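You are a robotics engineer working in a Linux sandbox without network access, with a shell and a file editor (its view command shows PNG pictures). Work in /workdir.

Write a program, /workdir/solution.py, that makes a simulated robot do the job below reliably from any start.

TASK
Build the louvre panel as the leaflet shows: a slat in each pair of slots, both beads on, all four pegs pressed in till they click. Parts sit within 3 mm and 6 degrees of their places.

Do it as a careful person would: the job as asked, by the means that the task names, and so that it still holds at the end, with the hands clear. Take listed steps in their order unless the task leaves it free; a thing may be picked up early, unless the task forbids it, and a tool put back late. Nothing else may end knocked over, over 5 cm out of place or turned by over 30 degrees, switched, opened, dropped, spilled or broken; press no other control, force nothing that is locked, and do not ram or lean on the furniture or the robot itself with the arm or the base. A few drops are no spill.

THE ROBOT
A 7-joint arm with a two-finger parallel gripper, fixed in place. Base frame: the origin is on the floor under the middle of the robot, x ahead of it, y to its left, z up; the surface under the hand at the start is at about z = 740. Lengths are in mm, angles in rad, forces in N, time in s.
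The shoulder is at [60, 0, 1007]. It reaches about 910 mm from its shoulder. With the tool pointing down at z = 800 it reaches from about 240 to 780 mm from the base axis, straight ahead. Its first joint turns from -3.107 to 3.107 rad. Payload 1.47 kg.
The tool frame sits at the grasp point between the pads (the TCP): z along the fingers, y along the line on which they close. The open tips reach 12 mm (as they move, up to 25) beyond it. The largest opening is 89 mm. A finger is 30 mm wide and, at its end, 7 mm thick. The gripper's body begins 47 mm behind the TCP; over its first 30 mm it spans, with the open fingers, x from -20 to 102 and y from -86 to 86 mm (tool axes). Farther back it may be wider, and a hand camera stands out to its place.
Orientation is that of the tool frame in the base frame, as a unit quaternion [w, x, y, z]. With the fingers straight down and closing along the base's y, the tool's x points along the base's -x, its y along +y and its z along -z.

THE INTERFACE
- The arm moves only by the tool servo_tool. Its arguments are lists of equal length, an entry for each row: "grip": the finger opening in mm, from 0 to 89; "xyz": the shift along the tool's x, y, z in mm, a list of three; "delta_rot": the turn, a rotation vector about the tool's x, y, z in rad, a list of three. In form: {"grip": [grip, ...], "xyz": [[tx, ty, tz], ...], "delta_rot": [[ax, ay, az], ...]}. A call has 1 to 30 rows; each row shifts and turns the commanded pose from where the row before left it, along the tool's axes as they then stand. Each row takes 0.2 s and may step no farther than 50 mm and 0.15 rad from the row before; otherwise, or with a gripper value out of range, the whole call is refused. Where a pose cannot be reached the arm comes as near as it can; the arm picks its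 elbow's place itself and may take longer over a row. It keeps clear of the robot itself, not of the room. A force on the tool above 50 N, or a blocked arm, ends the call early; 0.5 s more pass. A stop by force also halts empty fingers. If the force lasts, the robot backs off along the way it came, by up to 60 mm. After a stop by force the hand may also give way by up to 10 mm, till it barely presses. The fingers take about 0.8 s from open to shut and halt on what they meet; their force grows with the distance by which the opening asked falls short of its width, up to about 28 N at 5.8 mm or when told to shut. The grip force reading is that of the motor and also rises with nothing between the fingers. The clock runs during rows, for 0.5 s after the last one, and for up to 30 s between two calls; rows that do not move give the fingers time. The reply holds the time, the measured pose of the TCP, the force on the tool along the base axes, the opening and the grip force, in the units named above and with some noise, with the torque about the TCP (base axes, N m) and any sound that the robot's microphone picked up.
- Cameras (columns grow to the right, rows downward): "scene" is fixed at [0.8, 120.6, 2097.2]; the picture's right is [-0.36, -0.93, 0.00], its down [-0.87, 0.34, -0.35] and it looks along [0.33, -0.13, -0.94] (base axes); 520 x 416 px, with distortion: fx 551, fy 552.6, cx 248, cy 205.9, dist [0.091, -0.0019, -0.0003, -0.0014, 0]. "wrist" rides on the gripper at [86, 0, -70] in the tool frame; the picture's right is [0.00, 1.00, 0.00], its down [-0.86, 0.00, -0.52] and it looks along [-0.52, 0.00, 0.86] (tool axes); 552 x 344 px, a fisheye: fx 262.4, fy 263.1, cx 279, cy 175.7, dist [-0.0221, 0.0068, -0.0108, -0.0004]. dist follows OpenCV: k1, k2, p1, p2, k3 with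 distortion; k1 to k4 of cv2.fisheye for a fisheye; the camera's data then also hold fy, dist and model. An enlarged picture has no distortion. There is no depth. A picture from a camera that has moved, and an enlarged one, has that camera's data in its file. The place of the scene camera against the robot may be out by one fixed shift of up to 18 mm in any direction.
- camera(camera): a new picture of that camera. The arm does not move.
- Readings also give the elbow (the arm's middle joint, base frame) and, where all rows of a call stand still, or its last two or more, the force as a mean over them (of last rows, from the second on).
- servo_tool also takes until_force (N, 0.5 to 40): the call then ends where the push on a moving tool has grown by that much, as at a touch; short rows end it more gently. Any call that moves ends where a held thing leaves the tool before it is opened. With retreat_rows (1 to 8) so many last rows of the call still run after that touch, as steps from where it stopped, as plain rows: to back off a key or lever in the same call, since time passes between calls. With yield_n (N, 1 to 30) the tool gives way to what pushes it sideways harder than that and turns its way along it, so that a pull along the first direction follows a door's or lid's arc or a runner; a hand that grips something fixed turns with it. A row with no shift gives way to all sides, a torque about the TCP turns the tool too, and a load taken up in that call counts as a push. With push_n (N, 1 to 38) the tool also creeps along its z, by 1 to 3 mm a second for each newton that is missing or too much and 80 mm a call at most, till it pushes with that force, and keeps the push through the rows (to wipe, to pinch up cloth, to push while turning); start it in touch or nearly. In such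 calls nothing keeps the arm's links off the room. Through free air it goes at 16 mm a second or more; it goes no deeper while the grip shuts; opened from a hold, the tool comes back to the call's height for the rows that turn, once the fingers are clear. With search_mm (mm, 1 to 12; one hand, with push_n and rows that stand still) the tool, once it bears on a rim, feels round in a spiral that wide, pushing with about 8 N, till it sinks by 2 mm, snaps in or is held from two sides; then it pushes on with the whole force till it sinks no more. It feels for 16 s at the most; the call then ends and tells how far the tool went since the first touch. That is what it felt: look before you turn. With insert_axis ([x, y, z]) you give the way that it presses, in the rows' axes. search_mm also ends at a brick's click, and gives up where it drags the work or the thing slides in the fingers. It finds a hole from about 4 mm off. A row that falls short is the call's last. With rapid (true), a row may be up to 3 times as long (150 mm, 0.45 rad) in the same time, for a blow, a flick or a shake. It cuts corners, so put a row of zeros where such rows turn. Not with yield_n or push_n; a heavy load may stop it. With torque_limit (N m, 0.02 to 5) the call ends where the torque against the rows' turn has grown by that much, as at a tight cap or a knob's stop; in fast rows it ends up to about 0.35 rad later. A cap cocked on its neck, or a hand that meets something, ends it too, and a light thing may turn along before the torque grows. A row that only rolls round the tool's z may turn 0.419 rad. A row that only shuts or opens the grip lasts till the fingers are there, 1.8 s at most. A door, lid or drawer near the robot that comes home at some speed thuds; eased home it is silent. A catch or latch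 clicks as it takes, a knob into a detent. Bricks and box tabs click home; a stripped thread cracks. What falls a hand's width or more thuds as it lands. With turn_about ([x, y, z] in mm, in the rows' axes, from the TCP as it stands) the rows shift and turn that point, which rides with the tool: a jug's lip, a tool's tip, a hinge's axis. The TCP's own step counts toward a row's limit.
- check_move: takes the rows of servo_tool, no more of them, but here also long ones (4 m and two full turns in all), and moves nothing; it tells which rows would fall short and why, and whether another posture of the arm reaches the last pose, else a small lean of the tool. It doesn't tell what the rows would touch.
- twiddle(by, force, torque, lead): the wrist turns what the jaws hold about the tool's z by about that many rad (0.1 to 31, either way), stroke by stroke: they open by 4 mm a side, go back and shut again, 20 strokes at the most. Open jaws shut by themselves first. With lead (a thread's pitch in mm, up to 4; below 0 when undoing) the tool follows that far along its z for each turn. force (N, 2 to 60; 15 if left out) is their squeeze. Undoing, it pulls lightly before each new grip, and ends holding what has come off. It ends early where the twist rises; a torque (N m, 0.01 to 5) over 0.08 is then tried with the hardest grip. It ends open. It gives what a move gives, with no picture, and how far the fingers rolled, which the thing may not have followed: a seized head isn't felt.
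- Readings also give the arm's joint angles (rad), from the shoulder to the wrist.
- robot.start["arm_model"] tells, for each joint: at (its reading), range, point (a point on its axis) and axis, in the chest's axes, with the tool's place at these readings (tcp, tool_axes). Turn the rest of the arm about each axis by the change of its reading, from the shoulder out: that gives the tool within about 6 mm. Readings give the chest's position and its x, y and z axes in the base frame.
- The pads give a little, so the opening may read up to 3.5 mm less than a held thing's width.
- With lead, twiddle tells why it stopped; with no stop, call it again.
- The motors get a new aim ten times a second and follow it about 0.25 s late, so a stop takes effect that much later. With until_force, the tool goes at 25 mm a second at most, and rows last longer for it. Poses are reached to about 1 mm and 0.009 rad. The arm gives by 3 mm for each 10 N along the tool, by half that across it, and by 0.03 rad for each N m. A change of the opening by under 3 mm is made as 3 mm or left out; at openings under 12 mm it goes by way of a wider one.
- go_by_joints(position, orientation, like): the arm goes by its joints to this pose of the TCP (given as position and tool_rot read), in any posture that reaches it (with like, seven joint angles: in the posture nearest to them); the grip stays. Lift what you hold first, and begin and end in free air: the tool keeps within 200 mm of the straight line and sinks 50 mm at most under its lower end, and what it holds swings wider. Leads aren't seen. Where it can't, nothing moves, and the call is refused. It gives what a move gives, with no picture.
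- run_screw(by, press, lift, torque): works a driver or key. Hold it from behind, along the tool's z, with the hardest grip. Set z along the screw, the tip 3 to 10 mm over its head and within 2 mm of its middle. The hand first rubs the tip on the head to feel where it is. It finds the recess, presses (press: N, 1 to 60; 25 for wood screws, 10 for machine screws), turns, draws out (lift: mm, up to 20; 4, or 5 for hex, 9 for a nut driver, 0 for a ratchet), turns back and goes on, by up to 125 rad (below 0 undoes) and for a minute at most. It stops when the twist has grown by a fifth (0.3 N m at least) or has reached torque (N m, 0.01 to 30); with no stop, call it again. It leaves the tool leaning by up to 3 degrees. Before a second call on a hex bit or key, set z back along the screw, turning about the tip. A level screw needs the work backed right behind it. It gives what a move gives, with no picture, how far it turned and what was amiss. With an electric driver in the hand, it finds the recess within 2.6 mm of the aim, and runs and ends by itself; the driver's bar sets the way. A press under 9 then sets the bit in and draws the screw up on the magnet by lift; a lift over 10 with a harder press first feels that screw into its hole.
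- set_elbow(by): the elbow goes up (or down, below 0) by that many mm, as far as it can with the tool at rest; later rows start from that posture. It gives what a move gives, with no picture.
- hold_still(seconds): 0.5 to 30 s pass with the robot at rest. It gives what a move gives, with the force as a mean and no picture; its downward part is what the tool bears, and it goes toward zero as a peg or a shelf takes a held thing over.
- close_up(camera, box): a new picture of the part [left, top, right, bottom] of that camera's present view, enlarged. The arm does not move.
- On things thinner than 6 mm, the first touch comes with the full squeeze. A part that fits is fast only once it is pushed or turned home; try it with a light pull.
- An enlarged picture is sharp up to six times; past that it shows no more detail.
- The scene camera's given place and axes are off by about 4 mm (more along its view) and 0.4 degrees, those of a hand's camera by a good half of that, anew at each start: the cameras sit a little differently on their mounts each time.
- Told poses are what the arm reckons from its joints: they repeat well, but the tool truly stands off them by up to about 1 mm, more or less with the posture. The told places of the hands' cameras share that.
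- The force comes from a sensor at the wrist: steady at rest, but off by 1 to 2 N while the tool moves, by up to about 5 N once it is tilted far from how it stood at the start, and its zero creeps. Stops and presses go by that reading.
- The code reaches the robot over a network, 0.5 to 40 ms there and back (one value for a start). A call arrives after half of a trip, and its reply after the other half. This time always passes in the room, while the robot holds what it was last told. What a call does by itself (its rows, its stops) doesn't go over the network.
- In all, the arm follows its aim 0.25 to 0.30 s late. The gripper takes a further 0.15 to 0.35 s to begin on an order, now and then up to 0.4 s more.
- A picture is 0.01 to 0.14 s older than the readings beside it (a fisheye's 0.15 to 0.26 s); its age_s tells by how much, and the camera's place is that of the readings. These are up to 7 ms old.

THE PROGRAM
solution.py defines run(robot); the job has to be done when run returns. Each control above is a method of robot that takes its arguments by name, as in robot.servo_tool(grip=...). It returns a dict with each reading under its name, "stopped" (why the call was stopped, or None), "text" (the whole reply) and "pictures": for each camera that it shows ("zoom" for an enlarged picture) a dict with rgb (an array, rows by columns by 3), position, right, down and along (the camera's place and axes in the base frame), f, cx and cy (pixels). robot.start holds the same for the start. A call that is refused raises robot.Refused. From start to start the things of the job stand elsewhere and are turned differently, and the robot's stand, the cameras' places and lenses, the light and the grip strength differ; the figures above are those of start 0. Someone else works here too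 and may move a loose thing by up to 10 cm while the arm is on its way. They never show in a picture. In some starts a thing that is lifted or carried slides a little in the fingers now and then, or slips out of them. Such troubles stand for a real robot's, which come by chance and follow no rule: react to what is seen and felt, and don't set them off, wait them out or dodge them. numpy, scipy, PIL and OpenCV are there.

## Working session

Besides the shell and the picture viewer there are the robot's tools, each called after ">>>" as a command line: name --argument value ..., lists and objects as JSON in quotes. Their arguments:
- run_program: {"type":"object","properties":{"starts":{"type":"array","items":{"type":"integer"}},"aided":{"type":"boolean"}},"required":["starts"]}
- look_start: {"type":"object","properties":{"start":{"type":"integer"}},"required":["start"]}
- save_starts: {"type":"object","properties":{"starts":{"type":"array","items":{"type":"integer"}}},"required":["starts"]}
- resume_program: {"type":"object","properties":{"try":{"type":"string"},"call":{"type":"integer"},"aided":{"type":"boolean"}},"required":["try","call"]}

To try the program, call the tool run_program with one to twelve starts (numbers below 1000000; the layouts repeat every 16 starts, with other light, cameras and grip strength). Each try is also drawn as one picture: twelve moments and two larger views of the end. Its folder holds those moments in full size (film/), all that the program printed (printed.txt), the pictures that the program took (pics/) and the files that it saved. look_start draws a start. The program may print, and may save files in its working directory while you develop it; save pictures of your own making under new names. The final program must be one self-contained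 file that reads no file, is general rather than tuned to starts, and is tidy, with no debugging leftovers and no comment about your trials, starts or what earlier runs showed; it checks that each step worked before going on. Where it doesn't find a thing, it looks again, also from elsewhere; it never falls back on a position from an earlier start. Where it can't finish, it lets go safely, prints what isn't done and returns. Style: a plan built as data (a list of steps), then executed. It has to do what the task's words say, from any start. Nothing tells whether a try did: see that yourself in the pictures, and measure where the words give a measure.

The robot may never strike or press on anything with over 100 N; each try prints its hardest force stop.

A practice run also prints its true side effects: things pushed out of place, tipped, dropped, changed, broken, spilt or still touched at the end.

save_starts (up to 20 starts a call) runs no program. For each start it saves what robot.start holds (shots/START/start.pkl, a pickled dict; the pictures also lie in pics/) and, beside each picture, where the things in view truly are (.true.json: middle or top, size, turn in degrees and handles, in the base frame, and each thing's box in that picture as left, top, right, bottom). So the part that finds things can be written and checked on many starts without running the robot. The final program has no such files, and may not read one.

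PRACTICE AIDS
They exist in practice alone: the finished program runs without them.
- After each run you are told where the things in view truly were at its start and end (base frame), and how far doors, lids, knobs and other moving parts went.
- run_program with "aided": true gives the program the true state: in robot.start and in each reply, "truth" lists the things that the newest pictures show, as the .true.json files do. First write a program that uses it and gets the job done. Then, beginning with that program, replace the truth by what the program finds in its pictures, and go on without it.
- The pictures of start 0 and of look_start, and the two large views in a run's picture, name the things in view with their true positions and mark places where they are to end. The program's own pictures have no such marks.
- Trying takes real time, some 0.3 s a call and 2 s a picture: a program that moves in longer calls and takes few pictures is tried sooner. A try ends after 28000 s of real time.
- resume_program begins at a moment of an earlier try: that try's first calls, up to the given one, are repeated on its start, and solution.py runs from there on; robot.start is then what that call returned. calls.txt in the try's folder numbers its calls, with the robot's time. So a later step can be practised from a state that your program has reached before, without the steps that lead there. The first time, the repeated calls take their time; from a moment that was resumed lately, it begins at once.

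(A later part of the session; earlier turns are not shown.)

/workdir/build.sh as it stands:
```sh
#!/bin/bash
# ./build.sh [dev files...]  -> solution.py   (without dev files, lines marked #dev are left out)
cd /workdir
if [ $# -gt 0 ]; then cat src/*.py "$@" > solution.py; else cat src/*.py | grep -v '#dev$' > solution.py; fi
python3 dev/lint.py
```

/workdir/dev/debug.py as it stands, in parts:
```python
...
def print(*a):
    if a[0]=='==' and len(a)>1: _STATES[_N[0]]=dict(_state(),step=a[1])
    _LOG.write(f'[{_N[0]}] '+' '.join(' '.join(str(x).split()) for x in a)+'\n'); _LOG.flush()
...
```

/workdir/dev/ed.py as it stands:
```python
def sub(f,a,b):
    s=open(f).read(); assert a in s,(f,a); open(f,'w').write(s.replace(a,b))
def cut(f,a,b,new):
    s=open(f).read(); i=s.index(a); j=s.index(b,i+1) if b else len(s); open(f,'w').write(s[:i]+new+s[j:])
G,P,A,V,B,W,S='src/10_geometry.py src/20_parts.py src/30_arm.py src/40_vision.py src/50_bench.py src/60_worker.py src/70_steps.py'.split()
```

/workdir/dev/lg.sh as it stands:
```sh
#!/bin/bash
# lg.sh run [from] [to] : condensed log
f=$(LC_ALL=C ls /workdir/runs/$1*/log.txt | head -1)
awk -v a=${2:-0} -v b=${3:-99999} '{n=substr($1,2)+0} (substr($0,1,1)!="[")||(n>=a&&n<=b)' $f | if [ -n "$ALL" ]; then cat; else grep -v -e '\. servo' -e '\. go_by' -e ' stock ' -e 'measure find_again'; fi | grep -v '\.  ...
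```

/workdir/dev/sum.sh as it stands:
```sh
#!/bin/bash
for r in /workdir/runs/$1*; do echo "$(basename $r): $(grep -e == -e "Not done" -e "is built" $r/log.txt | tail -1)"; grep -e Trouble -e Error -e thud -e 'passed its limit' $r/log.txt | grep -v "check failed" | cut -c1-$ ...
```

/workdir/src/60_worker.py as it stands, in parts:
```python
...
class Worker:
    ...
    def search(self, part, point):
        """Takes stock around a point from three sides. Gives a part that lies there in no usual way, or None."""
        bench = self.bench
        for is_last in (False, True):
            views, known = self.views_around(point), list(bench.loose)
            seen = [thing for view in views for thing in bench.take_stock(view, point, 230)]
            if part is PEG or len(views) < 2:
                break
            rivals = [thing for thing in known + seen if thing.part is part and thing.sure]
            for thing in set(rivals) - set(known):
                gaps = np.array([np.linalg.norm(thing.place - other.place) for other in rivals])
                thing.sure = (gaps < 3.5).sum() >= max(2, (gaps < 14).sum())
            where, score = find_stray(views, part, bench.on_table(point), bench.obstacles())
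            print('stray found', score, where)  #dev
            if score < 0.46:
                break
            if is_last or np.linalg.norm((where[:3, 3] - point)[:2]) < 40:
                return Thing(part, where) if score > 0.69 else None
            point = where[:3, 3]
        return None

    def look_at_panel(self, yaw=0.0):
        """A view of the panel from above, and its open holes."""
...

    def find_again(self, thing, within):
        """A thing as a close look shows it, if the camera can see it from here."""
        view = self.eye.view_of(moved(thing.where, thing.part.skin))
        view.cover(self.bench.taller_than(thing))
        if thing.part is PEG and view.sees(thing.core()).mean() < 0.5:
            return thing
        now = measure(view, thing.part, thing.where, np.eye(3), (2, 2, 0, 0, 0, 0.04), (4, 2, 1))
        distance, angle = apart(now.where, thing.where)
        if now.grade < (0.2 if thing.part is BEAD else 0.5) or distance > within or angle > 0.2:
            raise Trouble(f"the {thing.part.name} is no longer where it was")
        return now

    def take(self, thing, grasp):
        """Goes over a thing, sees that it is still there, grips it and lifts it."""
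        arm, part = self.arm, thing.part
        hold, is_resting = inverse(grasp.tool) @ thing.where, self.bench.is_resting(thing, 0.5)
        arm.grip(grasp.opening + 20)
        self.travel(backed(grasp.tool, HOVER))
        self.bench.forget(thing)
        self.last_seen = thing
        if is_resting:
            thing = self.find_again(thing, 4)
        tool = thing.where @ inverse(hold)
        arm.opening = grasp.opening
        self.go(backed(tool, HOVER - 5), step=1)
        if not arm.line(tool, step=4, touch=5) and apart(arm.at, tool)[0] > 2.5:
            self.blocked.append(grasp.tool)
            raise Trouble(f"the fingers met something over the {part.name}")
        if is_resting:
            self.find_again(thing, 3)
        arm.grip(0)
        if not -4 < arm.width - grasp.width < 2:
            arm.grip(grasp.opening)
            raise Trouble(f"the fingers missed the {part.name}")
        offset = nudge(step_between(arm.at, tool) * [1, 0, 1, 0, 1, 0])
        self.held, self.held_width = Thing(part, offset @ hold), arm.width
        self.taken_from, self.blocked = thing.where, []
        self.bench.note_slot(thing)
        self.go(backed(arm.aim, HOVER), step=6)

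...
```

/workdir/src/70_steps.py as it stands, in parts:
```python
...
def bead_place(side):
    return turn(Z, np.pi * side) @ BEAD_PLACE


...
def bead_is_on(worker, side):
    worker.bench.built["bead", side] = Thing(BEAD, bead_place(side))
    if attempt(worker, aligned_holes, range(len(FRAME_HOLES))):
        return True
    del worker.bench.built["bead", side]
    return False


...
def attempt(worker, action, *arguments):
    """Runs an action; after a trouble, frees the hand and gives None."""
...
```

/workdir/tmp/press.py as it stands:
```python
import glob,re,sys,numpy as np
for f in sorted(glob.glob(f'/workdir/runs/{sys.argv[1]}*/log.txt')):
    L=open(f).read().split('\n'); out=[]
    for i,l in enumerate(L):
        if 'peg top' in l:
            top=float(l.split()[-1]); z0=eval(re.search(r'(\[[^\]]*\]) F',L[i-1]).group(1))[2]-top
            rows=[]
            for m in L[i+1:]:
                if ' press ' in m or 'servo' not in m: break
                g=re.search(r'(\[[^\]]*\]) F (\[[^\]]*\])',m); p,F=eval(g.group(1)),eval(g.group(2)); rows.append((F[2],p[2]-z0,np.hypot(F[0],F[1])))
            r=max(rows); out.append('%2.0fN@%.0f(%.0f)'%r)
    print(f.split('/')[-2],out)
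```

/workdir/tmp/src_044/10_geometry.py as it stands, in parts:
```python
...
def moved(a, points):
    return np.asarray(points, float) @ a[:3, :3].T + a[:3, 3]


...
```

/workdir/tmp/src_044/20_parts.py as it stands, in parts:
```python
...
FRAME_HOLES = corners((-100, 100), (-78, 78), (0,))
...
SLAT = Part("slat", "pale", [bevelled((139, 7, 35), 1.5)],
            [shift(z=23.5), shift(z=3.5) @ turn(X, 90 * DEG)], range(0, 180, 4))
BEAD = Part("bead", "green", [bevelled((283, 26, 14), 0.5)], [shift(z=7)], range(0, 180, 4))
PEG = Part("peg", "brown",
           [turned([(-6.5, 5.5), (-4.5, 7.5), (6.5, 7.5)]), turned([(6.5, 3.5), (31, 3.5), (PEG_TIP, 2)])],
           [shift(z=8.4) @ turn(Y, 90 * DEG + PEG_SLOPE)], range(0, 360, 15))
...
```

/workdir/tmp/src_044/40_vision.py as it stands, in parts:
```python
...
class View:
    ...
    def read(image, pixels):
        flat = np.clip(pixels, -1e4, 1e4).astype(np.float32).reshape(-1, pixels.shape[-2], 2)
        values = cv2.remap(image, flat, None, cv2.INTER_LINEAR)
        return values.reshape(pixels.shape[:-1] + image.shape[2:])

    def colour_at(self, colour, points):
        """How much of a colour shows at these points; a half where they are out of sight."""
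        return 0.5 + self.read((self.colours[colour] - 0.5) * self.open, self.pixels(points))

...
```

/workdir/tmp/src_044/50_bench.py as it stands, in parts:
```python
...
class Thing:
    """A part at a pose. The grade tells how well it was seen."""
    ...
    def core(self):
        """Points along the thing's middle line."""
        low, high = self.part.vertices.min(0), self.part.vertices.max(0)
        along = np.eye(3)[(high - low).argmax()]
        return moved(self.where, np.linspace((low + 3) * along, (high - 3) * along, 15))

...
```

>>> run_program --starts '[3000,3001,3002,3003,3004,3005,3006,3007,3008,3009,3010,3011]' --aided true

```text
start 3000: the program ran to its end; ended at 922 s after 639 calls; force stops 0; side effects: none; picture: runs/047_start3000/film.png
truly, at the start (base frame, mm): louvre slat middle [505.0, 408.0, 763.0], turned -91.0 degrees; louvre slat middle [504.0, 376.0, 763.0], turned -91.0 degrees; louvre slat middle [503.0, 344.0, 763.0], turned -91.0 degrees; louvre slat middle [502.0, 312.0, 763.0], turned -91.0 degrees; louvre slat middle [502.0, 280.0, 763.0], turned -91.0 degrees; louvre slat middle [501.0, 248.0, 763.0], turned -91.0 degrees; louvre slat middle [500.0, 216.0, 763.0], turned -91.0 degrees; louvre bead middle [503.0, -248.0, 747.0], turned -178.0 degrees; louvre bead middle [663.0, -332.0, 747.0], turned 176.0 degrees; bead peg middle [326.0, -308.0, 746.0], turned -167.0 degrees; bead peg middle [379.0, -308.0, 746.0], turned 67.0 degrees; bead peg middle [478.0, -321.0, 746.0], turned -133.0 degrees; bead peg middle [617.0, -145.0, 746.0], turned -29.0 degrees; louvre frame middle [495.0, -23.0, 759.0], turned -91.0 degrees
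truly, at the end (base frame, mm): louvre slat middle [491.0, -130.0, 759.0], turned -91.0 degrees; louvre slat middle [493.0, -94.0, 759.0], turned -91.0 degrees; louvre slat middle [494.0, -58.0, 759.0], turned -91.0 degrees; louvre slat middle [494.0, -22.0, 759.0], turned -91.0 degrees; louvre slat middle [495.0, 14.0, 759.0], turned -91.0 degrees; louvre slat middle [496.0, 50.0, 759.0], turned -91.0 degrees; louvre slat middle [497.0, 86.0, 759.0], turned -91.0 degrees; louvre bead middle [421.0, -20.0, 782.0], turned 89.0 degrees; louvre bead middle [568.0, -24.0, 782.0], turned -91.0 degrees; bead peg middle [569.0, -124.0, 782.0], turned -119.0 degrees; bead peg middle [413.0, -120.0, 782.0], turned 1.0 degrees; bead peg middle [575.0, 76.0, 782.0], turned -1.0 degrees; bead peg middle [419.0, 80.0, 783.0], turned 178.0 degrees; louvre frame middle [494.0, -22.0, 759.0], turned -91.0 degrees; leaflet middle [820.0, -35.0, 873.0], turned -107.0 degrees

start 3001: the program ran to its end; ended at 943 s after 646 calls; force stops 0; side effects: none; picture: runs/047_start3001/film.png
truly, at the start (base frame, mm): louvre slat middle [495.0, 399.0, 763.0], turned -92.0 degrees; louvre slat middle [494.0, 367.0, 763.0], turned -92.0 degrees; louvre slat middle [493.0, 335.0, 763.0], turned -92.0 degrees; louvre slat middle [492.0, 303.0, 763.0], turned -92.0 degrees; louvre slat middle [491.0, 271.0, 763.0], turned -92.0 degrees; louvre slat middle [490.0, 239.0, 763.0], turned -92.0 degrees; louvre slat middle [489.0, 207.0, 763.0], turned -92.0 degrees; louvre bead middle [413.0, -282.0, 747.0], turned 175.0 degrees; louvre bead middle [614.0, -126.0, 747.0], turned -94.0 degrees; bead peg middle [337.0, -360.0, 746.0], turned -127.0 degrees; bead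 peg middle [521.0, -391.0, 746.0], turned -167.0 degrees; bead peg middle [622.0, -453.0, 746.0], turned -129.0 degrees; bead peg middle [305.0, -219.0, 746.0], turned 171.0 degrees; louvre frame middle [482.0, -32.0, 759.0], turned -92.0 degrees
truly, at the end (base frame, mm): louvre slat middle [477.0, -140.0, 759.0], turned -93.0 degrees; louvre slat middle [486.0, 40.0, 759.0], turned -93.0 degrees; louvre slat middle [479.0, -104.0, 759.0], turned -93.0 degrees; louvre slat middle [481.0, -68.0, 759.0], turned -93.0 degrees; louvre slat middle [483.0, -32.0, 759.0], turned -93.0 degrees; louvre slat middle [484.0, 4.0, 759.0], turned -93.0 degrees; louvre slat middle [487.0, 76.0, 759.0], turned -93.0 degrees; louvre bead middle [408.0, -29.0, 782.0], turned 88.0 degrees; louvre bead middle [556.0, -36.0, 782.0], turned -93.0 degrees; bead peg middle [564.0, 64.0, 782.0], turned -69.0 degrees; bead peg middle [555.0, -135.0, 782.0], turned 180.0 degrees; bead peg middle [400.0, -129.0, 782.0], turned -1.0 degrees; bead peg middle [408.0, 71.0, 782.0], turned 150.0 degrees; louvre frame middle [482.0, -32.0, 759.0], turned -93.0 degrees; leaflet middle [804.0, -31.0, 873.0], turned -81.0 degrees

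start 3002: the program ran to its end; ended at 1161 s after 777 calls; force stops 0; side effects: none; picture: runs/047_start3002/film.png
truly, at the start (base frame, mm): louvre slat middle [533.0, 530.0, 763.0], turned -88.0 degrees; louvre slat middle [534.0, 498.0, 763.0], turned -88.0 degrees; louvre slat middle [535.0, 466.0, 763.0], turned -88.0 degrees; louvre slat middle [537.0, 434.0, 763.0], turned -88.0 degrees; louvre slat middle [538.0, 402.0, 763.0], turned -88.0 degrees; louvre slat middle [539.0, 370.0, 763.0], turned -88.0 degrees; louvre slat middle [541.0, 338.0, 763.0], turned -88.0 degrees; louvre bead middle [400.0, 28.0, 747.0], turned -99.0 degrees; louvre bead middle [489.0, -194.0, 747.0], turned 161.0 degrees; bead peg middle [645.0, -340.0, 746.0], turned -103.0 degrees; bead peg middle [661.0, -267.0, 746.0], turned -175.0 degrees; bead peg middle [512.0, -393.0, 746.0], turned -102.0 degrees; bead peg middle [708.0, -19.0, 746.0], turned -21.0 degrees; louvre frame middle [550.0, 99.0, 759.0], turned -88.0 degrees
truly, at the end (base frame, mm): louvre slat middle [552.0, 28.0, 759.0], turned -88.0 degrees; louvre slat middle [554.0, -8.0, 759.0], turned -88.0 degrees; louvre slat middle [551.0, 64.0, 759.0], turned -88.0 degrees; louvre slat middle [550.0, 100.0, 759.0], turned -88.0 degrees; louvre slat middle [548.0, 136.0, 759.0], turned -88.0 degrees; louvre slat middle [547.0, 172.0, 759.0], turned -88.0 degrees; louvre slat middle [546.0, 208.0, 759.0], turned -88.0 degrees; louvre bead middle [623.0, 102.0, 782.0], turned -88.0 degrees; louvre bead middle [475.0, 97.0, 782.0], turned 92.0 degrees; bead peg middle [475.0, -3.0, 782.0], turned 28.0 degrees; bead peg middle [624.0, 202.0, 783.0], turned 134.0 degrees; bead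 peg middle [631.0, 3.0, 782.0], turned 135.0 degrees; bead peg middle [468.0, 197.0, 782.0], turned -59.0 degrees; louvre frame middle [549.0, 100.0, 759.0], turned -88.0 degrees; leaflet middle [850.0, 128.0, 873.0], turned -87.0 degrees

start 3003: the program ran to its end; ended at 940 s after 626 calls; force stops 0; side effects: none; picture: runs/047_start3003/film.png
truly, at the start (base frame, mm): louvre slat middle [162.0, 656.0, 763.0], turned -46.0 degrees; louvre slat middle [184.0, 633.0, 763.0], turned -46.0 degrees; louvre slat middle [207.0, 609.0, 763.0], turned -46.0 degrees; louvre slat middle [229.0, 586.0, 763.0], turned -46.0 degrees; louvre slat middle [251.0, 563.0, 763.0], turned -46.0 degrees; louvre slat middle [273.0, 540.0, 763.0], turned -46.0 degrees; louvre slat middle [295.0, 517.0, 763.0], turned -46.0 degrees; louvre bead middle [618.0, 166.0, 747.0], turned -139.0 degrees; louvre bead middle [647.0, 95.0, 747.0], turned 46.0 degrees; bead peg middle [868.0, 99.0, 746.0], turned 118.0 degrees; bead peg middle [780.0, 252.0, 746.0], turned -17.0 degrees; bead peg middle [795.0, 144.0, 746.0], turned 15.0 degrees; bead peg middle [611.0, -73.0, 746.0], turned 169.0 degrees; louvre frame middle [460.0, 344.0, 759.0], turned -46.0 degrees
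truly, at the end (base frame, mm): louvre slat middle [534.0, 265.0, 759.0], turned -47.0 degrees; louvre slat middle [509.0, 291.0, 759.0], turned -47.0 degrees; louvre slat middle [484.0, 317.0, 759.0], turned -47.0 degrees; louvre slat middle [459.0, 343.0, 759.0], turned -47.0 degrees; louvre slat middle [435.0, 369.0, 759.0], turned -47.0 degrees; louvre slat middle [410.0, 395.0, 759.0], turned -47.0 degrees; louvre slat middle [385.0, 422.0, 759.0], turned -47.0 degrees; louvre bead middle [513.0, 393.0, 782.0], turned -47.0 degrees; louvre bead middle [406.0, 292.0, 782.0], turned 133.0 degrees; bead peg middle [447.0, 469.0, 783.0], turned 165.0 degrees; bead peg middle [334.0, 362.0, 782.0], turned 20.0 degrees; bead peg middle [471.0, 217.0, 782.0], turned -147.0 degrees; bead peg middle [584.0, 323.0, 783.0], turned -89.0 degrees; louvre frame middle [459.0, 343.0, 759.0], turned -47.0 degrees; leaflet middle [747.0, 545.0, 873.0], turned -57.0 degrees

start 3004: the program ran to its end; ended at 871 s after 596 calls; force stops 0; side effects: none; picture: runs/047_start3004/film.png
truly, at the start (base frame, mm): louvre slat middle [477.0, 489.0, 763.0], turned -93.0 degrees; louvre slat middle [475.0, 457.0, 763.0], turned -93.0 degrees; louvre slat middle [474.0, 425.0, 763.0], turned -93.0 degrees; louvre slat middle [472.0, 394.0, 763.0], turned -93.0 degrees; louvre slat middle [470.0, 362.0, 763.0], turned -93.0 degrees; louvre slat middle [468.0, 330.0, 763.0], turned -93.0 degrees; louvre slat middle [466.0, 298.0, 763.0], turned -93.0 degrees; louvre bead middle [382.0, -174.0, 747.0], turned -176.0 degrees; louvre bead middle [713.0, -293.0, 747.0], turned 122.0 degrees; bead peg middle [528.0, -449.0, 746.0], turned -88.0 degrees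; bead peg middle [361.0, -235.0, 746.0], turned 60.0 degrees; bead peg middle [289.0, -251.0, 746.0], turned 178.0 degrees; bead peg middle [575.0, -42.0, 746.0], turned -170.0 degrees
truly, at the end (base frame, mm): louvre slat middle [447.0, -49.0, 759.0], turned -93.0 degrees; louvre slat middle [449.0, -13.0, 759.0], turned -93.0 degrees; louvre slat middle [452.0, 23.0, 759.0], turned -93.0 degrees; louvre slat middle [454.0, 59.0, 759.0], turned -93.0 degrees; louvre slat middle [456.0, 95.0, 759.0], turned -93.0 degrees; louvre slat middle [458.0, 130.0, 759.0], turned -93.0 degrees; louvre slat middle [460.0, 166.0, 759.0], turned -93.0 degrees; louvre bead middle [380.0, 62.0, 782.0], turned 87.0 degrees; louvre bead middle [527.0, 54.0, 782.0], turned -93.0 degrees; bead peg middle [525.0, -46.0, 782.0], turned 15.0 degrees; bead peg middle [537.0, 154.0, 782.0], turned 119.0 degrees; bead peg middle [370.0, -37.0, 782.0], turned 15.0 degrees; bead peg middle [381.0, 163.0, 782.0], turned 45.0 degrees; louvre frame middle [453.0, 58.0, 759.0], turned -93.0 degrees; leaflet middle [775.0, 128.0, 873.0], turned -77.0 degrees

start 3005: the program ran to its end; ended at 997 s after 682 calls; force stops 0; side effects: none; picture: runs/047_start3005/film.png
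truly, at the start (base frame, mm): louvre slat middle [534.0, 482.0, 763.0], turned -90.0 degrees; louvre slat middle [533.0, 450.0, 763.0], turned -90.0 degrees; louvre slat middle [533.0, 418.0, 763.0], turned -90.0 degrees; louvre slat middle [533.0, 386.0, 763.0], turned -90.0 degrees; louvre slat middle [533.0, 354.0, 763.0], turned -90.0 degrees; louvre slat middle [533.0, 322.0, 763.0], turned -90.0 degrees; louvre slat middle [533.0, 290.0, 763.0], turned -90.0 degrees; louvre bead middle [536.0, -290.0, 747.0], turned 177.0 degrees; louvre bead middle [631.0, -206.0, 747.0], turned 12.0 degrees; bead peg middle [470.0, -405.0, 746.0], turned 139.0 degrees; bead peg middle [389.0, -224.0, 746.0], turned 158.0 degrees; bead peg middle [580.0, -413.0, 746.0], turned 168.0 degrees; bead peg middle [395.0, -468.0, 746.0], turned 155.0 degrees; louvre frame middle [532.0, 51.0, 759.0], turned -90.0 degrees
truly, at the end (base frame, mm): louvre slat middle [531.0, -56.0, 759.0], turned -91.0 degrees; louvre slat middle [531.0, 16.0, 759.0], turned -91.0 degrees; louvre slat middle [531.0, -20.0, 759.0], turned -91.0 degrees; louvre slat middle [532.0, 52.0, 759.0], turned -91.0 degrees; louvre slat middle [532.0, 88.0, 759.0], turned -91.0 degrees; louvre slat middle [533.0, 124.0, 759.0], turned -91.0 degrees; louvre slat middle [533.0, 160.0, 759.0], turned -91.0 degrees; louvre bead middle [458.0, 53.0, 782.0], turned 89.0 degrees; louvre bead middle [606.0, 51.0, 782.0], turned -91.0 degrees; bead peg middle [453.0, -47.0, 782.0], turned 16.0 degrees; bead peg middle [455.0, 153.0, 782.0], turned 30.0 degrees; bead peg middle [611.0, 151.0, 782.0], turned 150.0 degrees; bead peg middle [608.0, -49.0, 782.0], turned 119.0 degrees; louvre frame middle [532.0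, 52.0, 759.0], turned -91.0 degrees; leaflet middle [883.0, 104.0, 873.0], turned -87.0 degrees

start 3006: the program ran to its end; ended at 844 s after 584 calls; force stops 0; side effects: none; picture: runs/047_start3006/film.png
truly, at the start (base frame, mm): louvre slat middle [609.0, 386.0, 763.0], turned -97.0 degrees; louvre slat middle [605.0, 355.0, 763.0], turned -97.0 degrees; louvre slat middle [601.0, 323.0, 763.0], turned -97.0 degrees; louvre slat middle [597.0, 291.0, 763.0], turned -97.0 degrees; louvre slat middle [594.0, 259.0, 763.0], turned -97.0 degrees; louvre slat middle [590.0, 227.0, 763.0], turned -97.0 degrees; louvre slat middle [586.0, 196.0, 763.0], turned -97.0 degrees; louvre bead middle [488.0, -266.0, 747.0], turned 163.0 degrees; louvre bead middle [511.0, -338.0, 747.0], turned -7.0 degrees; bead peg middle [789.0, -347.0, 746.0], turned -28.0 degrees; bead peg middle [403.0, -520.0, 746.0], turned -40.0 degrees; bead peg middle [525.0, -516.0, 746.0], turned -66.0 degrees; bead peg middle [438.0, -375.0, 746.0], turned -165.0 degrees; louvre frame middle [557.0, -42.0, 759.0], turned -97.0 degrees
truly, at the end (base frame, mm): louvre slat middle [545.0, -148.0, 759.0], turned -97.0 degrees; louvre slat middle [549.0, -112.0, 759.0], turned -97.0 degrees; louvre slat middle [553.0, -76.0, 759.0], turned -97.0 degrees; louvre slat middle [557.0, -41.0, 759.0], turned -97.0 degrees; louvre slat middle [561.0, -5.0, 759.0], turned -97.0 degrees; louvre slat middle [566.0, 31.0, 759.0], turned -97.0 degrees; louvre slat middle [570.0, 67.0, 759.0], turned -97.0 degrees; louvre bead middle [484.0, -32.0, 782.0], turned 83.0 degrees; louvre bead middle [631.0, -49.0, 782.0], turned -97.0 degrees; bead peg middle [647.0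, 49.0, 782.0], turned -107.0 degrees; bead peg middle [622.0, -149.0, 782.0], turned -152.0 degrees; bead peg middle [468.0, -131.0, 783.0], turned -31.0 degrees; bead peg middle [492.0, 68.0, 783.0], turned 29.0 degrees; louvre frame middle [557.0, -41.0, 759.0], turned -97.0 degrees; leaflet middle [817.0, 10.0, 873.0], turned -106.0 degrees

start 3007: the program ran to its end; ended at 796 s after 569 calls; force stops 0; side effects: none; picture: runs/047_start3007/film.png
truly, at the start (base frame, mm): louvre slat middle [490.0, 268.0, 763.0], turned -97.0 degrees; louvre slat middle [486.0, 236.0, 763.0], turned -97.0 degrees; louvre slat middle [482.0, 205.0, 763.0], turned -97.0 degrees; louvre slat middle [478.0, 173.0, 763.0], turned -97.0 degrees; louvre slat middle [474.0, 141.0, 763.0], turned -97.0 degrees; louvre slat middle [470.0, 109.0, 763.0], turned -97.0 degrees; louvre slat middle [466.0, 78.0, 763.0], turned -97.0 degrees; louvre bead middle [352.0, -392.0, 747.0], turned 175.0 degrees; louvre bead middle [374.0, -448.0, 747.0], turned -9.0 degrees; bead peg middle [275.0, -150.0, 746.0], turned -113.0 degrees; bead peg middle [448.0, -360.0, 746.0], turned -139.0 degrees; bead peg middle [218.0, -492.0, 746.0], turned 113.0 degrees; bead peg middle [541.0, -384.0, 746.0], turned -58.0 degrees; louvre frame middle [438.0, -160.0, 759.0], turned -97.0 degrees
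truly, at the end (base frame, mm): louvre slat middle [424.0, -267.0, 759.0], turned -97.0 degrees; louvre slat middle [429.0, -231.0, 759.0], turned -97.0 degrees; louvre slat middle [433.0, -196.0, 759.0], turned -97.0 degrees; louvre slat middle [438.0, -160.0, 759.0], turned -97.0 degrees; louvre slat middle [442.0, -124.0, 759.0], turned -97.0 degrees; louvre slat middle [447.0, -88.0, 759.0], turned -97.0 degrees; louvre slat middle [451.0, -53.0, 759.0], turned -97.0 degrees; louvre bead middle [511.0, -169.0, 782.0], turned -97.0 degrees; louvre bead middle [364.0, -151.0, 782.0], turned 83.0 degrees; bead peg middle [372.0, -51.0, 783.0], turned -30.0 degrees; bead peg middle [527.0, -70.0, 782.0], turned 0.0 degrees; bead peg middle [503.0, -269.0, 783.0], turned 73.0 degrees; bead peg middle [348.0, -250.0, 783.0], turned -179.0 degrees; louvre frame middle [438.0, -160.0, 759.0], turned -97.0 degrees; leaflet middle [776.0, -237.0, 873.0], turned -100.0 degrees

start 3008: the program ran to its end; ended at 785 s after 544 calls; force stops 0; side effects: none; picture: runs/047_start3008/film.png
truly, at the start (base frame, mm): louvre slat middle [516.0, 378.0, 763.0], turned -95.0 degrees; louvre slat middle [513.0, 346.0, 763.0], turned -95.0 degrees; louvre slat middle [510.0, 314.0, 763.0], turned -95.0 degrees; louvre slat middle [508.0, 282.0, 763.0], turned -95.0 degrees; louvre slat middle [505.0, 251.0, 763.0], turned -95.0 degrees; louvre slat middle [503.0, 219.0, 763.0], turned -95.0 degrees; louvre slat middle [500.0, 187.0, 763.0], turned -95.0 degrees; louvre bead middle [451.0, -290.0, 747.0], turned 175.0 degrees; louvre bead middle [530.0, -359.0, 747.0], turned 169.0 degrees; bead peg middle [347.0, -382.0, 746.0], turned -169.0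 degrees; bead peg middle [324.0, -448.0, 746.0], turned 101.0 degrees; bead peg middle [332.0, -172.0, 746.0], turned 150.0 degrees; bead peg middle [633.0, -222.0, 746.0], turned 92.0 degrees; louvre frame middle [480.0, -51.0, 759.0], turned -95.0 degrees
truly, at the end (base frame, mm): louvre slat middle [471.0, -159.0, 759.0], turned -95.0 degrees; louvre slat middle [474.0, -123.0, 759.0], turned -95.0 degrees; louvre slat middle [477.0, -87.0, 759.0], turned -95.0 degrees; louvre slat middle [480.0, -51.0, 759.0], turned -95.0 degrees; louvre slat middle [483.0, -16.0, 759.0], turned -95.0 degrees; louvre slat middle [486.0, 20.0, 759.0], turned -95.0 degrees; louvre slat middle [489.0, 56.0, 759.0], turned -95.0 degrees; louvre bead middle [553.0, -58.0, 782.0], turned -95.0 degrees; louvre bead middle [406.0, -46.0, 782.0], turned 85.0 degrees; bead peg middle [393.0, -145.0, 782.0], turned -5.0 degrees; bead peg middle [549.0, -158.0, 781.0], turned 89.0 degrees; bead peg middle [410.0, 55.0, 783.0], turned 30.0 degrees; bead peg middle [566.0, 42.0, 782.0], turned 1.0 degrees; louvre frame middle [479.0, -52.0, 759.0], turned -95.0 degrees; leaflet middle [811.0, 56.0, 873.0], turned -91.0 degrees

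start 3009: the program ran to its end; ended at 787 s after 549 calls; force stops 0; side effects: none; picture: runs/047_start3009/film.png
truly, at the start (base frame, mm): louvre slat middle [429.0, 523.0, 763.0], turned -84.0 degrees; louvre slat middle [432.0, 491.0, 763.0], turned -84.0 degrees; louvre slat middle [436.0, 459.0, 763.0], turned -84.0 degrees; louvre slat middle [439.0, 427.0, 763.0], turned -84.0 degrees; louvre slat middle [443.0, 395.0, 763.0], turned -84.0 degrees; louvre slat middle [447.0, 364.0, 763.0], turned -84.0 degrees; louvre slat middle [450.0, 332.0, 763.0], turned -84.0 degrees; louvre bead middle [536.0, -147.0, 747.0], turned -178.0 degrees; louvre bead middle [461.0, -222.0, 747.0], turned 4.0 degrees; bead peg middle [594.0, -353.0, 746.0], turned -76.0 degrees; bead peg middle [365.0, -18.0, 746.0], turned 146.0 degrees; bead peg middle [704.0, -219.0, 746.0], turned 64.0 degrees; bead peg middle [438.0, -373.0, 746.0], turned 163.0 degrees; louvre frame middle [477.0, 94.0, 759.0], turned -84.0 degrees; leaflet middle [800.0, 98.0, 873.0], turned -79.0 degrees
truly, at the end (base frame, mm): louvre slat middle [488.0, -12.0, 759.0], turned -84.0 degrees; louvre slat middle [484.0, 23.0, 759.0], turned -84.0 degrees; louvre slat middle [481.0, 59.0, 759.0], turned -84.0 degrees; louvre slat middle [477.0, 95.0, 759.0], turned -84.0 degrees; louvre slat middle [473.0, 131.0, 759.0], turned -84.0 degrees; louvre slat middle [469.0, 167.0, 759.0], turned -84.0 degrees; louvre slat middle [466.0, 202.0, 759.0], turned -84.0 degrees; louvre bead middle [550.0, 103.0, 782.0], turned -84.0 degrees; louvre bead middle [404.0, 86.0, 782.0], turned 96.0 degrees; bead peg middle [410.0, -13.0, 783.0], turned -136.0 degrees; bead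 peg middle [389.0, 186.0, 783.0], turned -179.0 degrees; bead peg middle [544.0, 202.0, 782.0], turned -89.0 degrees; bead peg middle [565.0, 4.0, 782.0], turned 15.0 degrees; louvre frame middle [477.0, 95.0, 759.0], turned -84.0 degrees; leaflet middle [800.0, 98.0, 873.0], turned -79.0 degrees

start 3010: the program ran to its end; ended at 873 s after 596 calls; force stops 0; side effects: none; picture: runs/047_start3010/film.png
truly, at the start (base frame, mm): louvre slat middle [528.0, 486.0, 763.0], turned -96.0 degrees; louvre slat middle [524.0, 455.0, 763.0], turned -96.0 degrees; louvre slat middle [521.0, 423.0, 763.0], turned -96.0 degrees; louvre slat middle [517.0, 391.0, 763.0], turned -96.0 degrees; louvre slat middle [514.0, 359.0, 763.0], turned -96.0 degrees; louvre slat middle [510.0, 327.0, 763.0], turned -96.0 degrees; louvre slat middle [507.0, 296.0, 763.0], turned -96.0 degrees; louvre bead middle [448.0, -184.0, 747.0], turned 173.0 degrees; louvre bead middle [457.0, -237.0, 747.0], turned -7.0 degrees; bead peg middle [677.0, -323.0, 746.0], turned -40.0 degrees; bead peg middle [594.0, -127.0, 746.0], turned 63.0 degrees; bead peg middle [442.0, -371.0, 746.0], turned -130.0 degrees; bead peg middle [414.0, -279.0, 746.0], turned 118.0 degrees; louvre frame middle [480.0, 58.0, 759.0], turned -96.0 degrees
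truly, at the end (base frame, mm): louvre slat middle [467.0, -48.0, 759.0], turned -96.0 degrees; louvre slat middle [472.0, -12.0, 759.0], turned -96.0 degrees; louvre slat middle [476.0, 24.0, 759.0], turned -96.0 degrees; louvre slat middle [480.0, 59.0, 759.0], turned -96.0 degrees; louvre slat middle [484.0, 95.0, 759.0], turned -96.0 degrees; louvre slat middle [487.0, 131.0, 759.0], turned -96.0 degrees; louvre slat middle [492.0, 167.0, 759.0], turned -96.0 degrees; louvre bead middle [553.0, 51.0, 782.0], turned -96.0 degrees; louvre bead middle [407.0, 68.0, 782.0], turned 84.0 degrees; bead peg middle [391.0, -32.0, 782.0], turned -15.0 degrees; bead peg middle [413.0, 167.0, 783.0], turned 46.0 degrees; bead peg middle [546.0, -49.0, 783.0], turned -105.0 degrees; bead peg middle [568.0, 150.0, 782.0], turned 134.0 degrees; louvre frame middle [480.0, 59.0, 759.0], turned -96.0 degrees; leaflet middle [792.0, 123.0, 873.0], turned -113.0 degrees

start 3011: the program ran to its end; ended at 823 s after 563 calls; force stops 0; side effects: none; picture: runs/047_start3011/film.png
truly, at the start (base frame, mm): louvre slat middle [512.0, 406.0, 763.0], turned -95.0 degrees; louvre slat middle [510.0, 374.0, 763.0], turned -95.0 degrees; louvre slat middle [507.0, 342.0, 763.0], turned -95.0 degrees; louvre slat middle [504.0, 310.0, 763.0], turned -95.0 degrees; louvre slat middle [501.0, 278.0, 763.0], turned -95.0 degrees; louvre slat middle [499.0, 246.0, 763.0], turned -95.0 degrees; louvre slat middle [496.0, 215.0, 763.0], turned -95.0 degrees; louvre bead middle [557.0, -532.0, 747.0], turned 8.0 degrees; louvre bead middle [403.0, -340.0, 747.0], turned -4.0 degrees; bead peg middle [271.0, -276.0, 746.0], turned -179.0 degrees; bead peg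 middle [334.0, -221.0, 746.0], turned -93.0 degrees; bead peg middle [404.0, -285.0, 746.0], turned -59.0 degrees; bead peg middle [296.0, -456.0, 746.0], turned -158.0 degrees; louvre frame middle [476.0, -24.0, 759.0], turned -95.0 degrees; leaflet middle [828.0, 55.0, 873.0], turned -76.0 degrees
truly, at the end (base frame, mm): louvre slat middle [465.0, -130.0, 759.0], turned -95.0 degrees; louvre slat middle [469.0, -95.0, 759.0], turned -95.0 degrees; louvre slat middle [471.0, -59.0, 759.0], turned -95.0 degrees; louvre slat middle [476.0, -23.0, 759.0], turned -95.0 degrees; louvre slat middle [479.0, 13.0, 759.0], turned -95.0 degrees; louvre slat middle [482.0, 49.0, 759.0], turned -95.0 degrees; louvre slat middle [486.0, 85.0, 759.0], turned -95.0 degrees; louvre bead middle [402.0, -17.0, 782.0], turned 85.0 degrees; louvre bead middle [549.0, -30.0, 782.0], turned -95.0 degrees; bead peg middle [562.0, 69.0, 783.0], turned -90.0 degrees; bead peg middle [388.0, -116.0, 782.0], turned -30.0 degrees; bead peg middle [407.0, 84.0, 782.0], turned -180.0 degrees; bead peg middle [544.0, -130.0, 782.0], turned -120.0 degrees; louvre frame middle [475.0, -23.0, 759.0], turned -95.0 degrees; leaflet middle [828.0, 55.0, 873.0], turned -76.0 degrees
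```

```bash
cd /workdir && N=12 W=150 ./dev/sum.sh 047; python3 tmp/press.py 047
```

```text
047_start3000: [638] The panel is built.
    [309] Trouble: the fingers met something over the bead
    [324] Trouble: the holes of the beads are not seen over those of the frame
    [336] Trouble: the holes of the beads are not seen over those of the frame
047_start3001: [646] The panel is built.
    [387] Trouble: the peg left the fingers
    [420] Trouble: the peg left the fingers
047_start3002: [777] The panel is built.
    [133] Trouble: the slat is no longer where it was
    [157] Trouble: the fingers missed the slat
    [175] Trouble: the fingers missed the slat
    [561] Trouble: the peg left the fingers
    [600] Trouble: the peg is no longer where it was
047_start3003: [626] The panel is built.
047_start3004: [595] The panel is built.
    [278] Trouble: the bead is no longer where it was
    [293] Trouble: the holes of the beads are not seen over those of the frame
    [305] Trouble: the holes of the beads are not seen over those of the frame
047_start3005: [682] The panel is built.
    [276] Trouble: the fingers met something over the bead
    [291] Trouble: the holes of the beads are not seen over those of the frame
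    [303] Trouble: the holes of the beads are not seen over those of the frame
047_start3006: [584] The panel is built.
047_start3007: [568] The panel is built.
047_start3008: [544] The panel is built.
047_start3009: [549] The panel is built.
047_start3010: [596] The panel is built.
    [473] Trouble: the peg is no longer where it was
047_start3011: [562] The panel is built.
047_start3000 ['10N@-0(2)', '17N@7(3)', '16N@7(3)', '14N@7(3)']
047_start3001 ['10N@7(1)', '16N@8(4)', '12N@-1(0)', '11N@0(1)']
047_start3002 ['14N@8(3)', ' 9N@7(2)', '17N@7(1)', '10N@7(1)']
047_start3003 ['11N@-1(1)', '11N@7(2)', '11N@8(2)', '16N@8(3)']
047_start3004 ['11N@-0(3)', '11N@8(3)', '17N@8(3)', '10N@-1(4)']
047_start3005 ['18N@7(2)', '12N@7(3)', '10N@4(2)', '16N@7(2)']
047_start3006 ['16N@7(1)', '11N@5(3)', '11N@7(3)', '18N@7(3)']
047_start3007 ['14N@8(2)', '17N@8(2)', '15N@8(2)', '16N@8(2)']
047_start3008 ['10N@1(2)', '12N@7(2)', '10N@6(2)', '10N@7(2)']
047_start3009 ['12N@7(1)', '10N@7(1)', '16N@7(2)', '14N@8(2)']
047_start3010 ['16N@7(3)', '12N@7(2)', '10N@3(2)', '10N@2(1)']
047_start3011 ['13N@-1(2)', '12N@3(3)', '19N@7(2)', '18N@8(3)']
```

```bash
cd /workdir && ALL=1 N=50 W=170 ./dev/lg.sh 047_start3002 126 200 | grep -v -e go_by -e "w 88"; echo;  ALL=1 N=20 W=170 ./dev/lg.sh 047_start3001 380 388; ALL=1 N=20 W=170 ./dev/lg.sh 047_start3001 412 421;  ALL=1 N=20 W=170 ./dev/lg.sh 047_start3002 555 562
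```

```text
[126] . servo t 190.4 [521.7, 421.1, 949.7] F [-0.7, 0.0, -0.7] w 38.0   
[129] measure find_again slat grade 0.82 [-1.43 -0.45 0. ] [0. 0. 0.15] true-fit [ 0.7 -0.1 -0.2] tilt 0
[130] . servo t 195.4 [536.7, 433.6, 839.8] F [-0.4, 0.0, -0.3] w 17.9   
[131] . servo t 198.4 [536.3, 433.5, 794.1] F [-0.3, 0.1, -0.1] w 17.9 touch  
[133] measure find_again slat grade 0.69 [-3.08 -0.22 0. ] [0. 0. 0.04] true-fit [ 3.8 0.1 -0.2] tilt 0
[133] Trouble: the slat is no longer where it was
[134] . servo t 200.9 [536.7, 434.2, 800.2] F [-0.4, -0.3, -0.1] w 17.9   
[135] . servo t 202.6 [536.4, 433.8, 843.6] F [-0.1, 0.3, 0.2] w 17.9   
[139] follow [0.06 0.08] 0.02 [(0, [0.0, 0.0]), (1, [0.1, -0.0]), (2, [-0.0, 0.1]), (3, [-0.1, -0.0])]
[139] slat pale 0.0
[142] follow [-0. 0.03] -0.00 [(0, [0.0, -0.0]), (1, [0.1, 0.0]), (2, [-0.1, 0.1]), (3, [-0.1, -0.0])]
[142] slat pale 0.0
[142] Trouble check failed
[142] == fit slat 4
[151] stock 145 0.7s ['slat [534 498 763] 0.94', 'slat? [536 434 763] 0.53', 'slat? [535 466 763] 0.48', 'slat? [534 534 763] 0.47', 'slat? [487 469 743] 0.13', 'peg? [58
[151] stock 148 0.5s ['slat [535 499 763] 0.86', 'slat? [533 531 763] 0.56', 'slat? [536 435 763] 0.51', 'slat? [535 467 763] 0.50', 'slat? [590 470 743] 0.23']
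[151] stock 151 0.5s ['slat [535 499 763] 0.88', 'slat [536 467 763] 0.78', 'slat [534 531 763] 0.77', 'slat [537 435 763] 0.73', 'slat? [538 432 743] 0.35', 'slat? [533 
[151] stray found 0.696126303085092 [[ -1. 0.03 -0.01 536.19] [ -0.03 -0.97 0.23 434.22] [ -0. 0.23 0.97 776.27] [ 0. 0. 0. 1. ]]
[152] . servo t 226.6 [553.3, 410.4, 945.3] F [-1.0, 0.1, -0.4] w 45.2   
[154] . servo t 230.2 [526.7, 451.5, 851.5] F [-0.5, 0.3, -0.5] w 25.2   
[155] . servo t 233.1 [527.1, 440.9, 807.4] F [-0.4, 0.5, -1.0] w 25.2 touch  
[156] . servo t 234.5 [527.2, 440.9, 808.0] F [-0.5, 0.4, -0.2] w 0.0   
[157] . servo t 235.9 [527.2, 440.9, 808.0] F [-0.4, 0.3, -0.8] w 24.7   
[157] Trouble: the fingers missed the slat
[158] . servo t 237.4 [527.4, 442.8, 814.8] F [-0.6, 0.0, -1.0] w 24.7   
[159] . servo t 239.2 [527.2, 453.2, 856.9] F [-0.4, 0.1, -0.8] w 24.7   
[169] stock 163 0.7s ['slat [534 498 763] 0.90', 'slat? [536 434 763] 0.62', 'slat? [535 466 763] 0.51', 'slat? [534 531 763] 0.39', 'slat? [484 467 743] 0.19', 'peg? [58
[169] stock 166 0.6s ['slat [535 498 763] 0.87', 'slat? [533 531 763] 0.57', 'slat? [536 434 763] 0.55', 'slat? [535 466 763] 0.51', 'slat? [591 470 743] 0.19']
[169] stock 169 0.5s ['slat [535 499 763] 0.86', 'slat [534 531 763] 0.78', 'slat [536 467 763] 0.77', 'slat [537 434 763] 0.77', 'slat? [539 432 743] 0.33', 'slat? [534 
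[169] stray found 0.6910999661997744 [[ 1. -0.03 -0.01 536.18] [ 0.03 0.97 0.23 433.82] [ 0. -0.23 0.97 777.17] [ 0. 0. 0. 1. ]]
[170] . servo t 259.4 [551.0, 409.8, 945.6] F [-0.4, 0.1, -0.6] w 45.2   
[172] . servo t 262.9 [527.6, 451.3, 852.7] F [-0.5, 0.5, -1.1] w 25.2   
[173] . servo t 265.9 [527.6, 440.3, 808.0] F [-0.5, 0.3, -0.8] w 25.2 touch  
[174] . servo t 267.2 [527.1, 441.0, 808.8] F [-0.5, 0.5, -0.8] w 0.0   
[175] . servo t 268.6 [527.1, 441.0, 808.8] F [-0.5, 0.5, -0.7] w 24.7   
[175] Trouble: the fingers missed the slat
[176] . servo t 269.9 [527.6, 442.2, 815.1] F [-0.4, 0.0, -1.3] w 24.7   

[380] . servo t 556.8 [329.5, -340.6, 815.0] F [0.5, -0.9, -1.1] w 24.0   
[381] . servo t 559.8 [329.8, -340.0, 769.5] F [0.6, -1.0, -1.3] w 24.0 touch  
[383] measure find_again peg grade 0.76 [-0.58 -0.49 0. ] [ 0. 0. -0.05] true-fit [-0.3 1. -0.1] tilt 81
[384] . servo t 562.2 [329.7, -340.0, 769.6] F [0.6, -0.9, -1.5] w 14.7   
[385] . servo t 564.6 [329.1, -340.4, 819.9] F [0.5, -0.9, -1.5] w 14.7   
[386] . servo t 565.8 [328.9, -340.0, 840.4] F [0.6, -1.0, -1.7] w 14.7   
[387] . go_by t 567.5 [352.8, -348.4, 851.7] F [0.2, -0.9, -1.4] w 0.0  the held thing left the tool 
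[387] Trouble: the peg left the fingers
[388] . servo t 569.5 [352.7, -348.2, 851.5] F [0.3, -0.9, -1.2] w 89.0   
[413] measure find_again peg grade 0.73 [-0.54 -0.88 0. ] [-0. -0. 0.35] true-fit [-0.2 0.7 -0.1] tilt 81
[414] . servo t 604.9 [356.3, -344.6, 815.4] F [0.2, -0.5, -1.2] w 24.0   
[415] . servo t 607.9 [356.7, -344.0, 769.8] F [0.5, -0.5, -1.4] w 24.0 touch  
[417] measure find_again peg grade 0.73 [-0.43 -0.72 0. ] [ 0. -0. -0.25] true-fit [ 0.3 1.4 -0.1] tilt 81
[418] . servo t 610.1 [356.7, -344.1, 770.2] F [0.5, -0.3, -1.3] w 14.7   
[419] . servo t 612.5 [356.4, -344.4, 820.8] F [0.6, -0.4, -1.3] w 14.7   
[420] . servo t 613.9 [356.4, -343.9, 840.1] F [0.1, -0.4, -1.4] w 0.0  stopped in row 2: the held thing left the tool 
[420] Trouble: the peg left the fingers
[421] . servo t 615.7 [356.6, -344.0, 840.1] F [0.2, -0.6, -1.4] w 88.3   
[555] . servo t 826.4 [657.2, -335.3, 810.6] F [0.6, 0.0, -0.8] w 24.4   
[556] . servo t 829.4 [657.8, -335.6, 765.1] F [0.4, -0.3, 0.3] w 24.4 touch  
[558] measure find_again peg grade 0.53 [ 0.15 -0.14 0. ] [-0. 0. 0.13] true-fit [-0.4 -0.4 -0. ] tilt 81
[559] . servo t 831.7 [657.7, -335.4, 765.2] F [0.6, -0.1, -0.6] w 14.3   
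[560] . servo t 834.0 [657.8, -336.0, 815.7] F [0.9, -0.2, -1.6] w 14.3   
[561] . go_by t 837.9 [656.5, -245.8, 829.2] F [0.8, 0.6, -1.1] w 0.0  the held thing left the tool 
[561] Trouble: the peg left the fingers
[562] . servo t 839.6 [656.1, -246.3, 829.3] F [0.8, -0.1, -1.2] w 88.9   
```

```bash
cd /workdir && grep -h "left the fingers" runs/02[89]*/log.txt runs/036*/log.txt | awk '{print $4}' | sort | uniq -c; grep -h "measure find_again" runs/04[47]*/log.txt | sed 's/\[ */[ /g; s/\]/ ]/g' | awk '{d=sqrt($10*$10+$11*$11); if (d>2 || $8<0.58) print $6,$8,d, $20,$21}' | sort | column -c 200; cat > tmp/e.py <<'E'
exec(open('dev/ed.py').read())
sub(S,"""    worker.bench.built["bead", side] = Thing(BEAD, bead_place(side))
    if attempt(worker, aligned_holes, range(len(FRAME_HOLES))):
        return True
    del worker.bench.built["bead", side]
    return False
""","""    \"\"\"Sees the bead lie in its rebate, with its holes over those of the frame.\"\"\"
    bench, bead = worker.bench, Thing(BEAD, bead_place(side))
    view, _ = worker.look_at_panel()
    if view.colour_at("green", moved(bench.frame, bead.core())).mean() < 0.6:
        return False
    bench.built["bead", side] = bead
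    if attempt(worker, aligned_holes, range(len(FRAME_HOLES))):
        return True
    del bench.built["bead", side]
    return False
""")
sub(W,"""                thing.sure = (gaps < 3.5).sum() >= max(2, (gaps < 14).sum())
""","""                thing.sure = ((gaps < 3.5).sum() >= max(2, (gaps < 14).sum())
                              or sum(np.linalg.norm(thing.place - other.place) < 2.5 for other in seen) >= 3)
""")
E
python3 tmp/e.py
```

```text
      2 bead
      1 peg
      5 slatbash: column: command not found
```

```bash
cd /workdir && cat > tmp/t.py <<'E'
import glob,re,numpy as np,collections
D=collections.defaultdict(list)
for f in glob.glob('/workdir/runs/04[47]*/log.txt')+glob.glob('/workdir/runs/036*/log.txt'):
    for l in open(f):
        m=re.search(r'\[(\d+)\] measure find_again (\w+) grade ([\d.]+) \[(.*?)\] \[(.*?)\] true-fit \[(.*?)\]',l)
        if m:
            d,r,e=(np.array(m.group(i).split(),float) for i in (4,5,6)); g=float(m.group(3))
            D[m.group(2)].append((g,np.linalg.norm(d),np.linalg.norm(e[:2]),abs(r[2]),f.split('/')[-2],m.group(1)))
for k,v in D.items():
    a=np.array([x[:4] for x in v if x[2]<8]); print(k,len(a),np.percentile(a,[0,1,50,99,100],axis=0).T.round(2).tolist())
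    print([(round(x[0],2),round(x[1],1),round(x[2],1))+x[4:] for x in v if (x[0]<.52 or x[1]>2.6)])
E
python3 tmp/t.py | sed 's/np.float64//g'
```

```text
slat 502 [[0.61, 0.62, 0.85, 1.0, 1.0], [0.02, 0.07, 0.47, 3.09, 3.36], [0.0, 0.1, 0.86, 4.51, 5.15], [0.0, 0.0, 0.03, 0.18, 0.44]]
[(0.85, (2.9), (3.6), '047_start3006', '30'), (0.82, (3.1), (5.0), '047_start3006', '61'), (0.88, (2.6), (1.2), '047_start3007', '30'), (0.87, (2.8), (1.4), '047_start3007', '92'), (0.72, (2.7), (3.2), '044_start1047', '298'), (0.64, (2.7), (4.6), '047_start3002', '102'), (0.69, (3.1), (3.8), '047_start3002', '133'), (0.85, (2.8), (3.9), '047_start3002', '256'), (0.68, (2.8), (2.2), '044_start1002', '157'), (0.86, (3.2), (2.7), '044_start1002', '184'), (0.7, (3.1), (3.1), '044_start1055', '65'), (0.72, (3.3), (3.2), '044_start1055', '122'), (0.86, (3.1), (3.3), '044_start1055', '144'), (0.71, (3.0), (2.7), '036_start1055', '34'), (0.86, (2.9), (3.3), '036_start1055', '96'), (0.85, (3.0), (2.7), '036_start1055', '127'), (0.85, (2.9), (3.4), '036_start1055', '158'), (0.73, (3.4), (3.8), '036_start1036', '65')]
bead 160 [[0.91, 0.91, 1.0, 1.0, 1.0], [0.01, 0.02, 0.26, 1.05, 1.23], [0.0, 0.06, 0.64, 1.62, 1.8], [0.0, 0.0, 0.02, 0.23, 0.24]]
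[(0.0, (0.0), (83.7), '047_start3004', '278'), (0.0, (0.0), (60.1), '036_start1043', '348')]
peg 398 [[0.43, 0.49, 0.77, 0.91, 0.96], [0.04, 0.06, 0.49, 1.67, 2.14], [0.1, 0.1, 0.71, 2.0, 2.64], [0.0, 0.0, 0.22, 1.65, 3.28]]
[(0.49, (1.7), (1.3), '047_start3002', '600'), (0.51, (1.0), (1.1), '047_start3002', '632'), (0.49, (1.2), (0.4), '044_start1002', '611'), (0.48, (0.6), (0.5), '044_start1002', '640'), (0.43, (0.5), (0.3), '044_start1002', '669'), (0.51, (0.9), (0.5), '044_start1002', '698'), (0.51, (0.7), (0.6), '047_start3010', '378'), (0.48, (0.2), (0.9), '047_start3010', '473'), (0.5, (1.5), (1.0), '036_start1056', '443'), (0.48, (1.4), (0.8), '036_start1056', '472')]
```

```bash
cd /workdir && cat > tmp/e.py <<'E'
exec(open('dev/ed.py').read())
sub(W,"def find_again(self, thing, within):","def find_again(self, thing):")
sub(W,"""        if now.grade < (0.2 if thing.part is BEAD else 0.5) or distance > within or angle > 0.2:
""","""        least_grade, within = {SLAT: (0.5, 5), BEAD: (0.2, 3.5), PEG: (0.3, 3.5)}[thing.part]
        if now.grade < least_grade or distance > within or angle > 0.2:
""")
sub(W,"self.find_again(thing, 4)","self.find_again(thing)")
sub(W,"self.find_again(thing, 3)","self.find_again(thing)")
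E
python3 tmp/e.py; ./build.sh dev/debug.py
```

```text
(no output)
```

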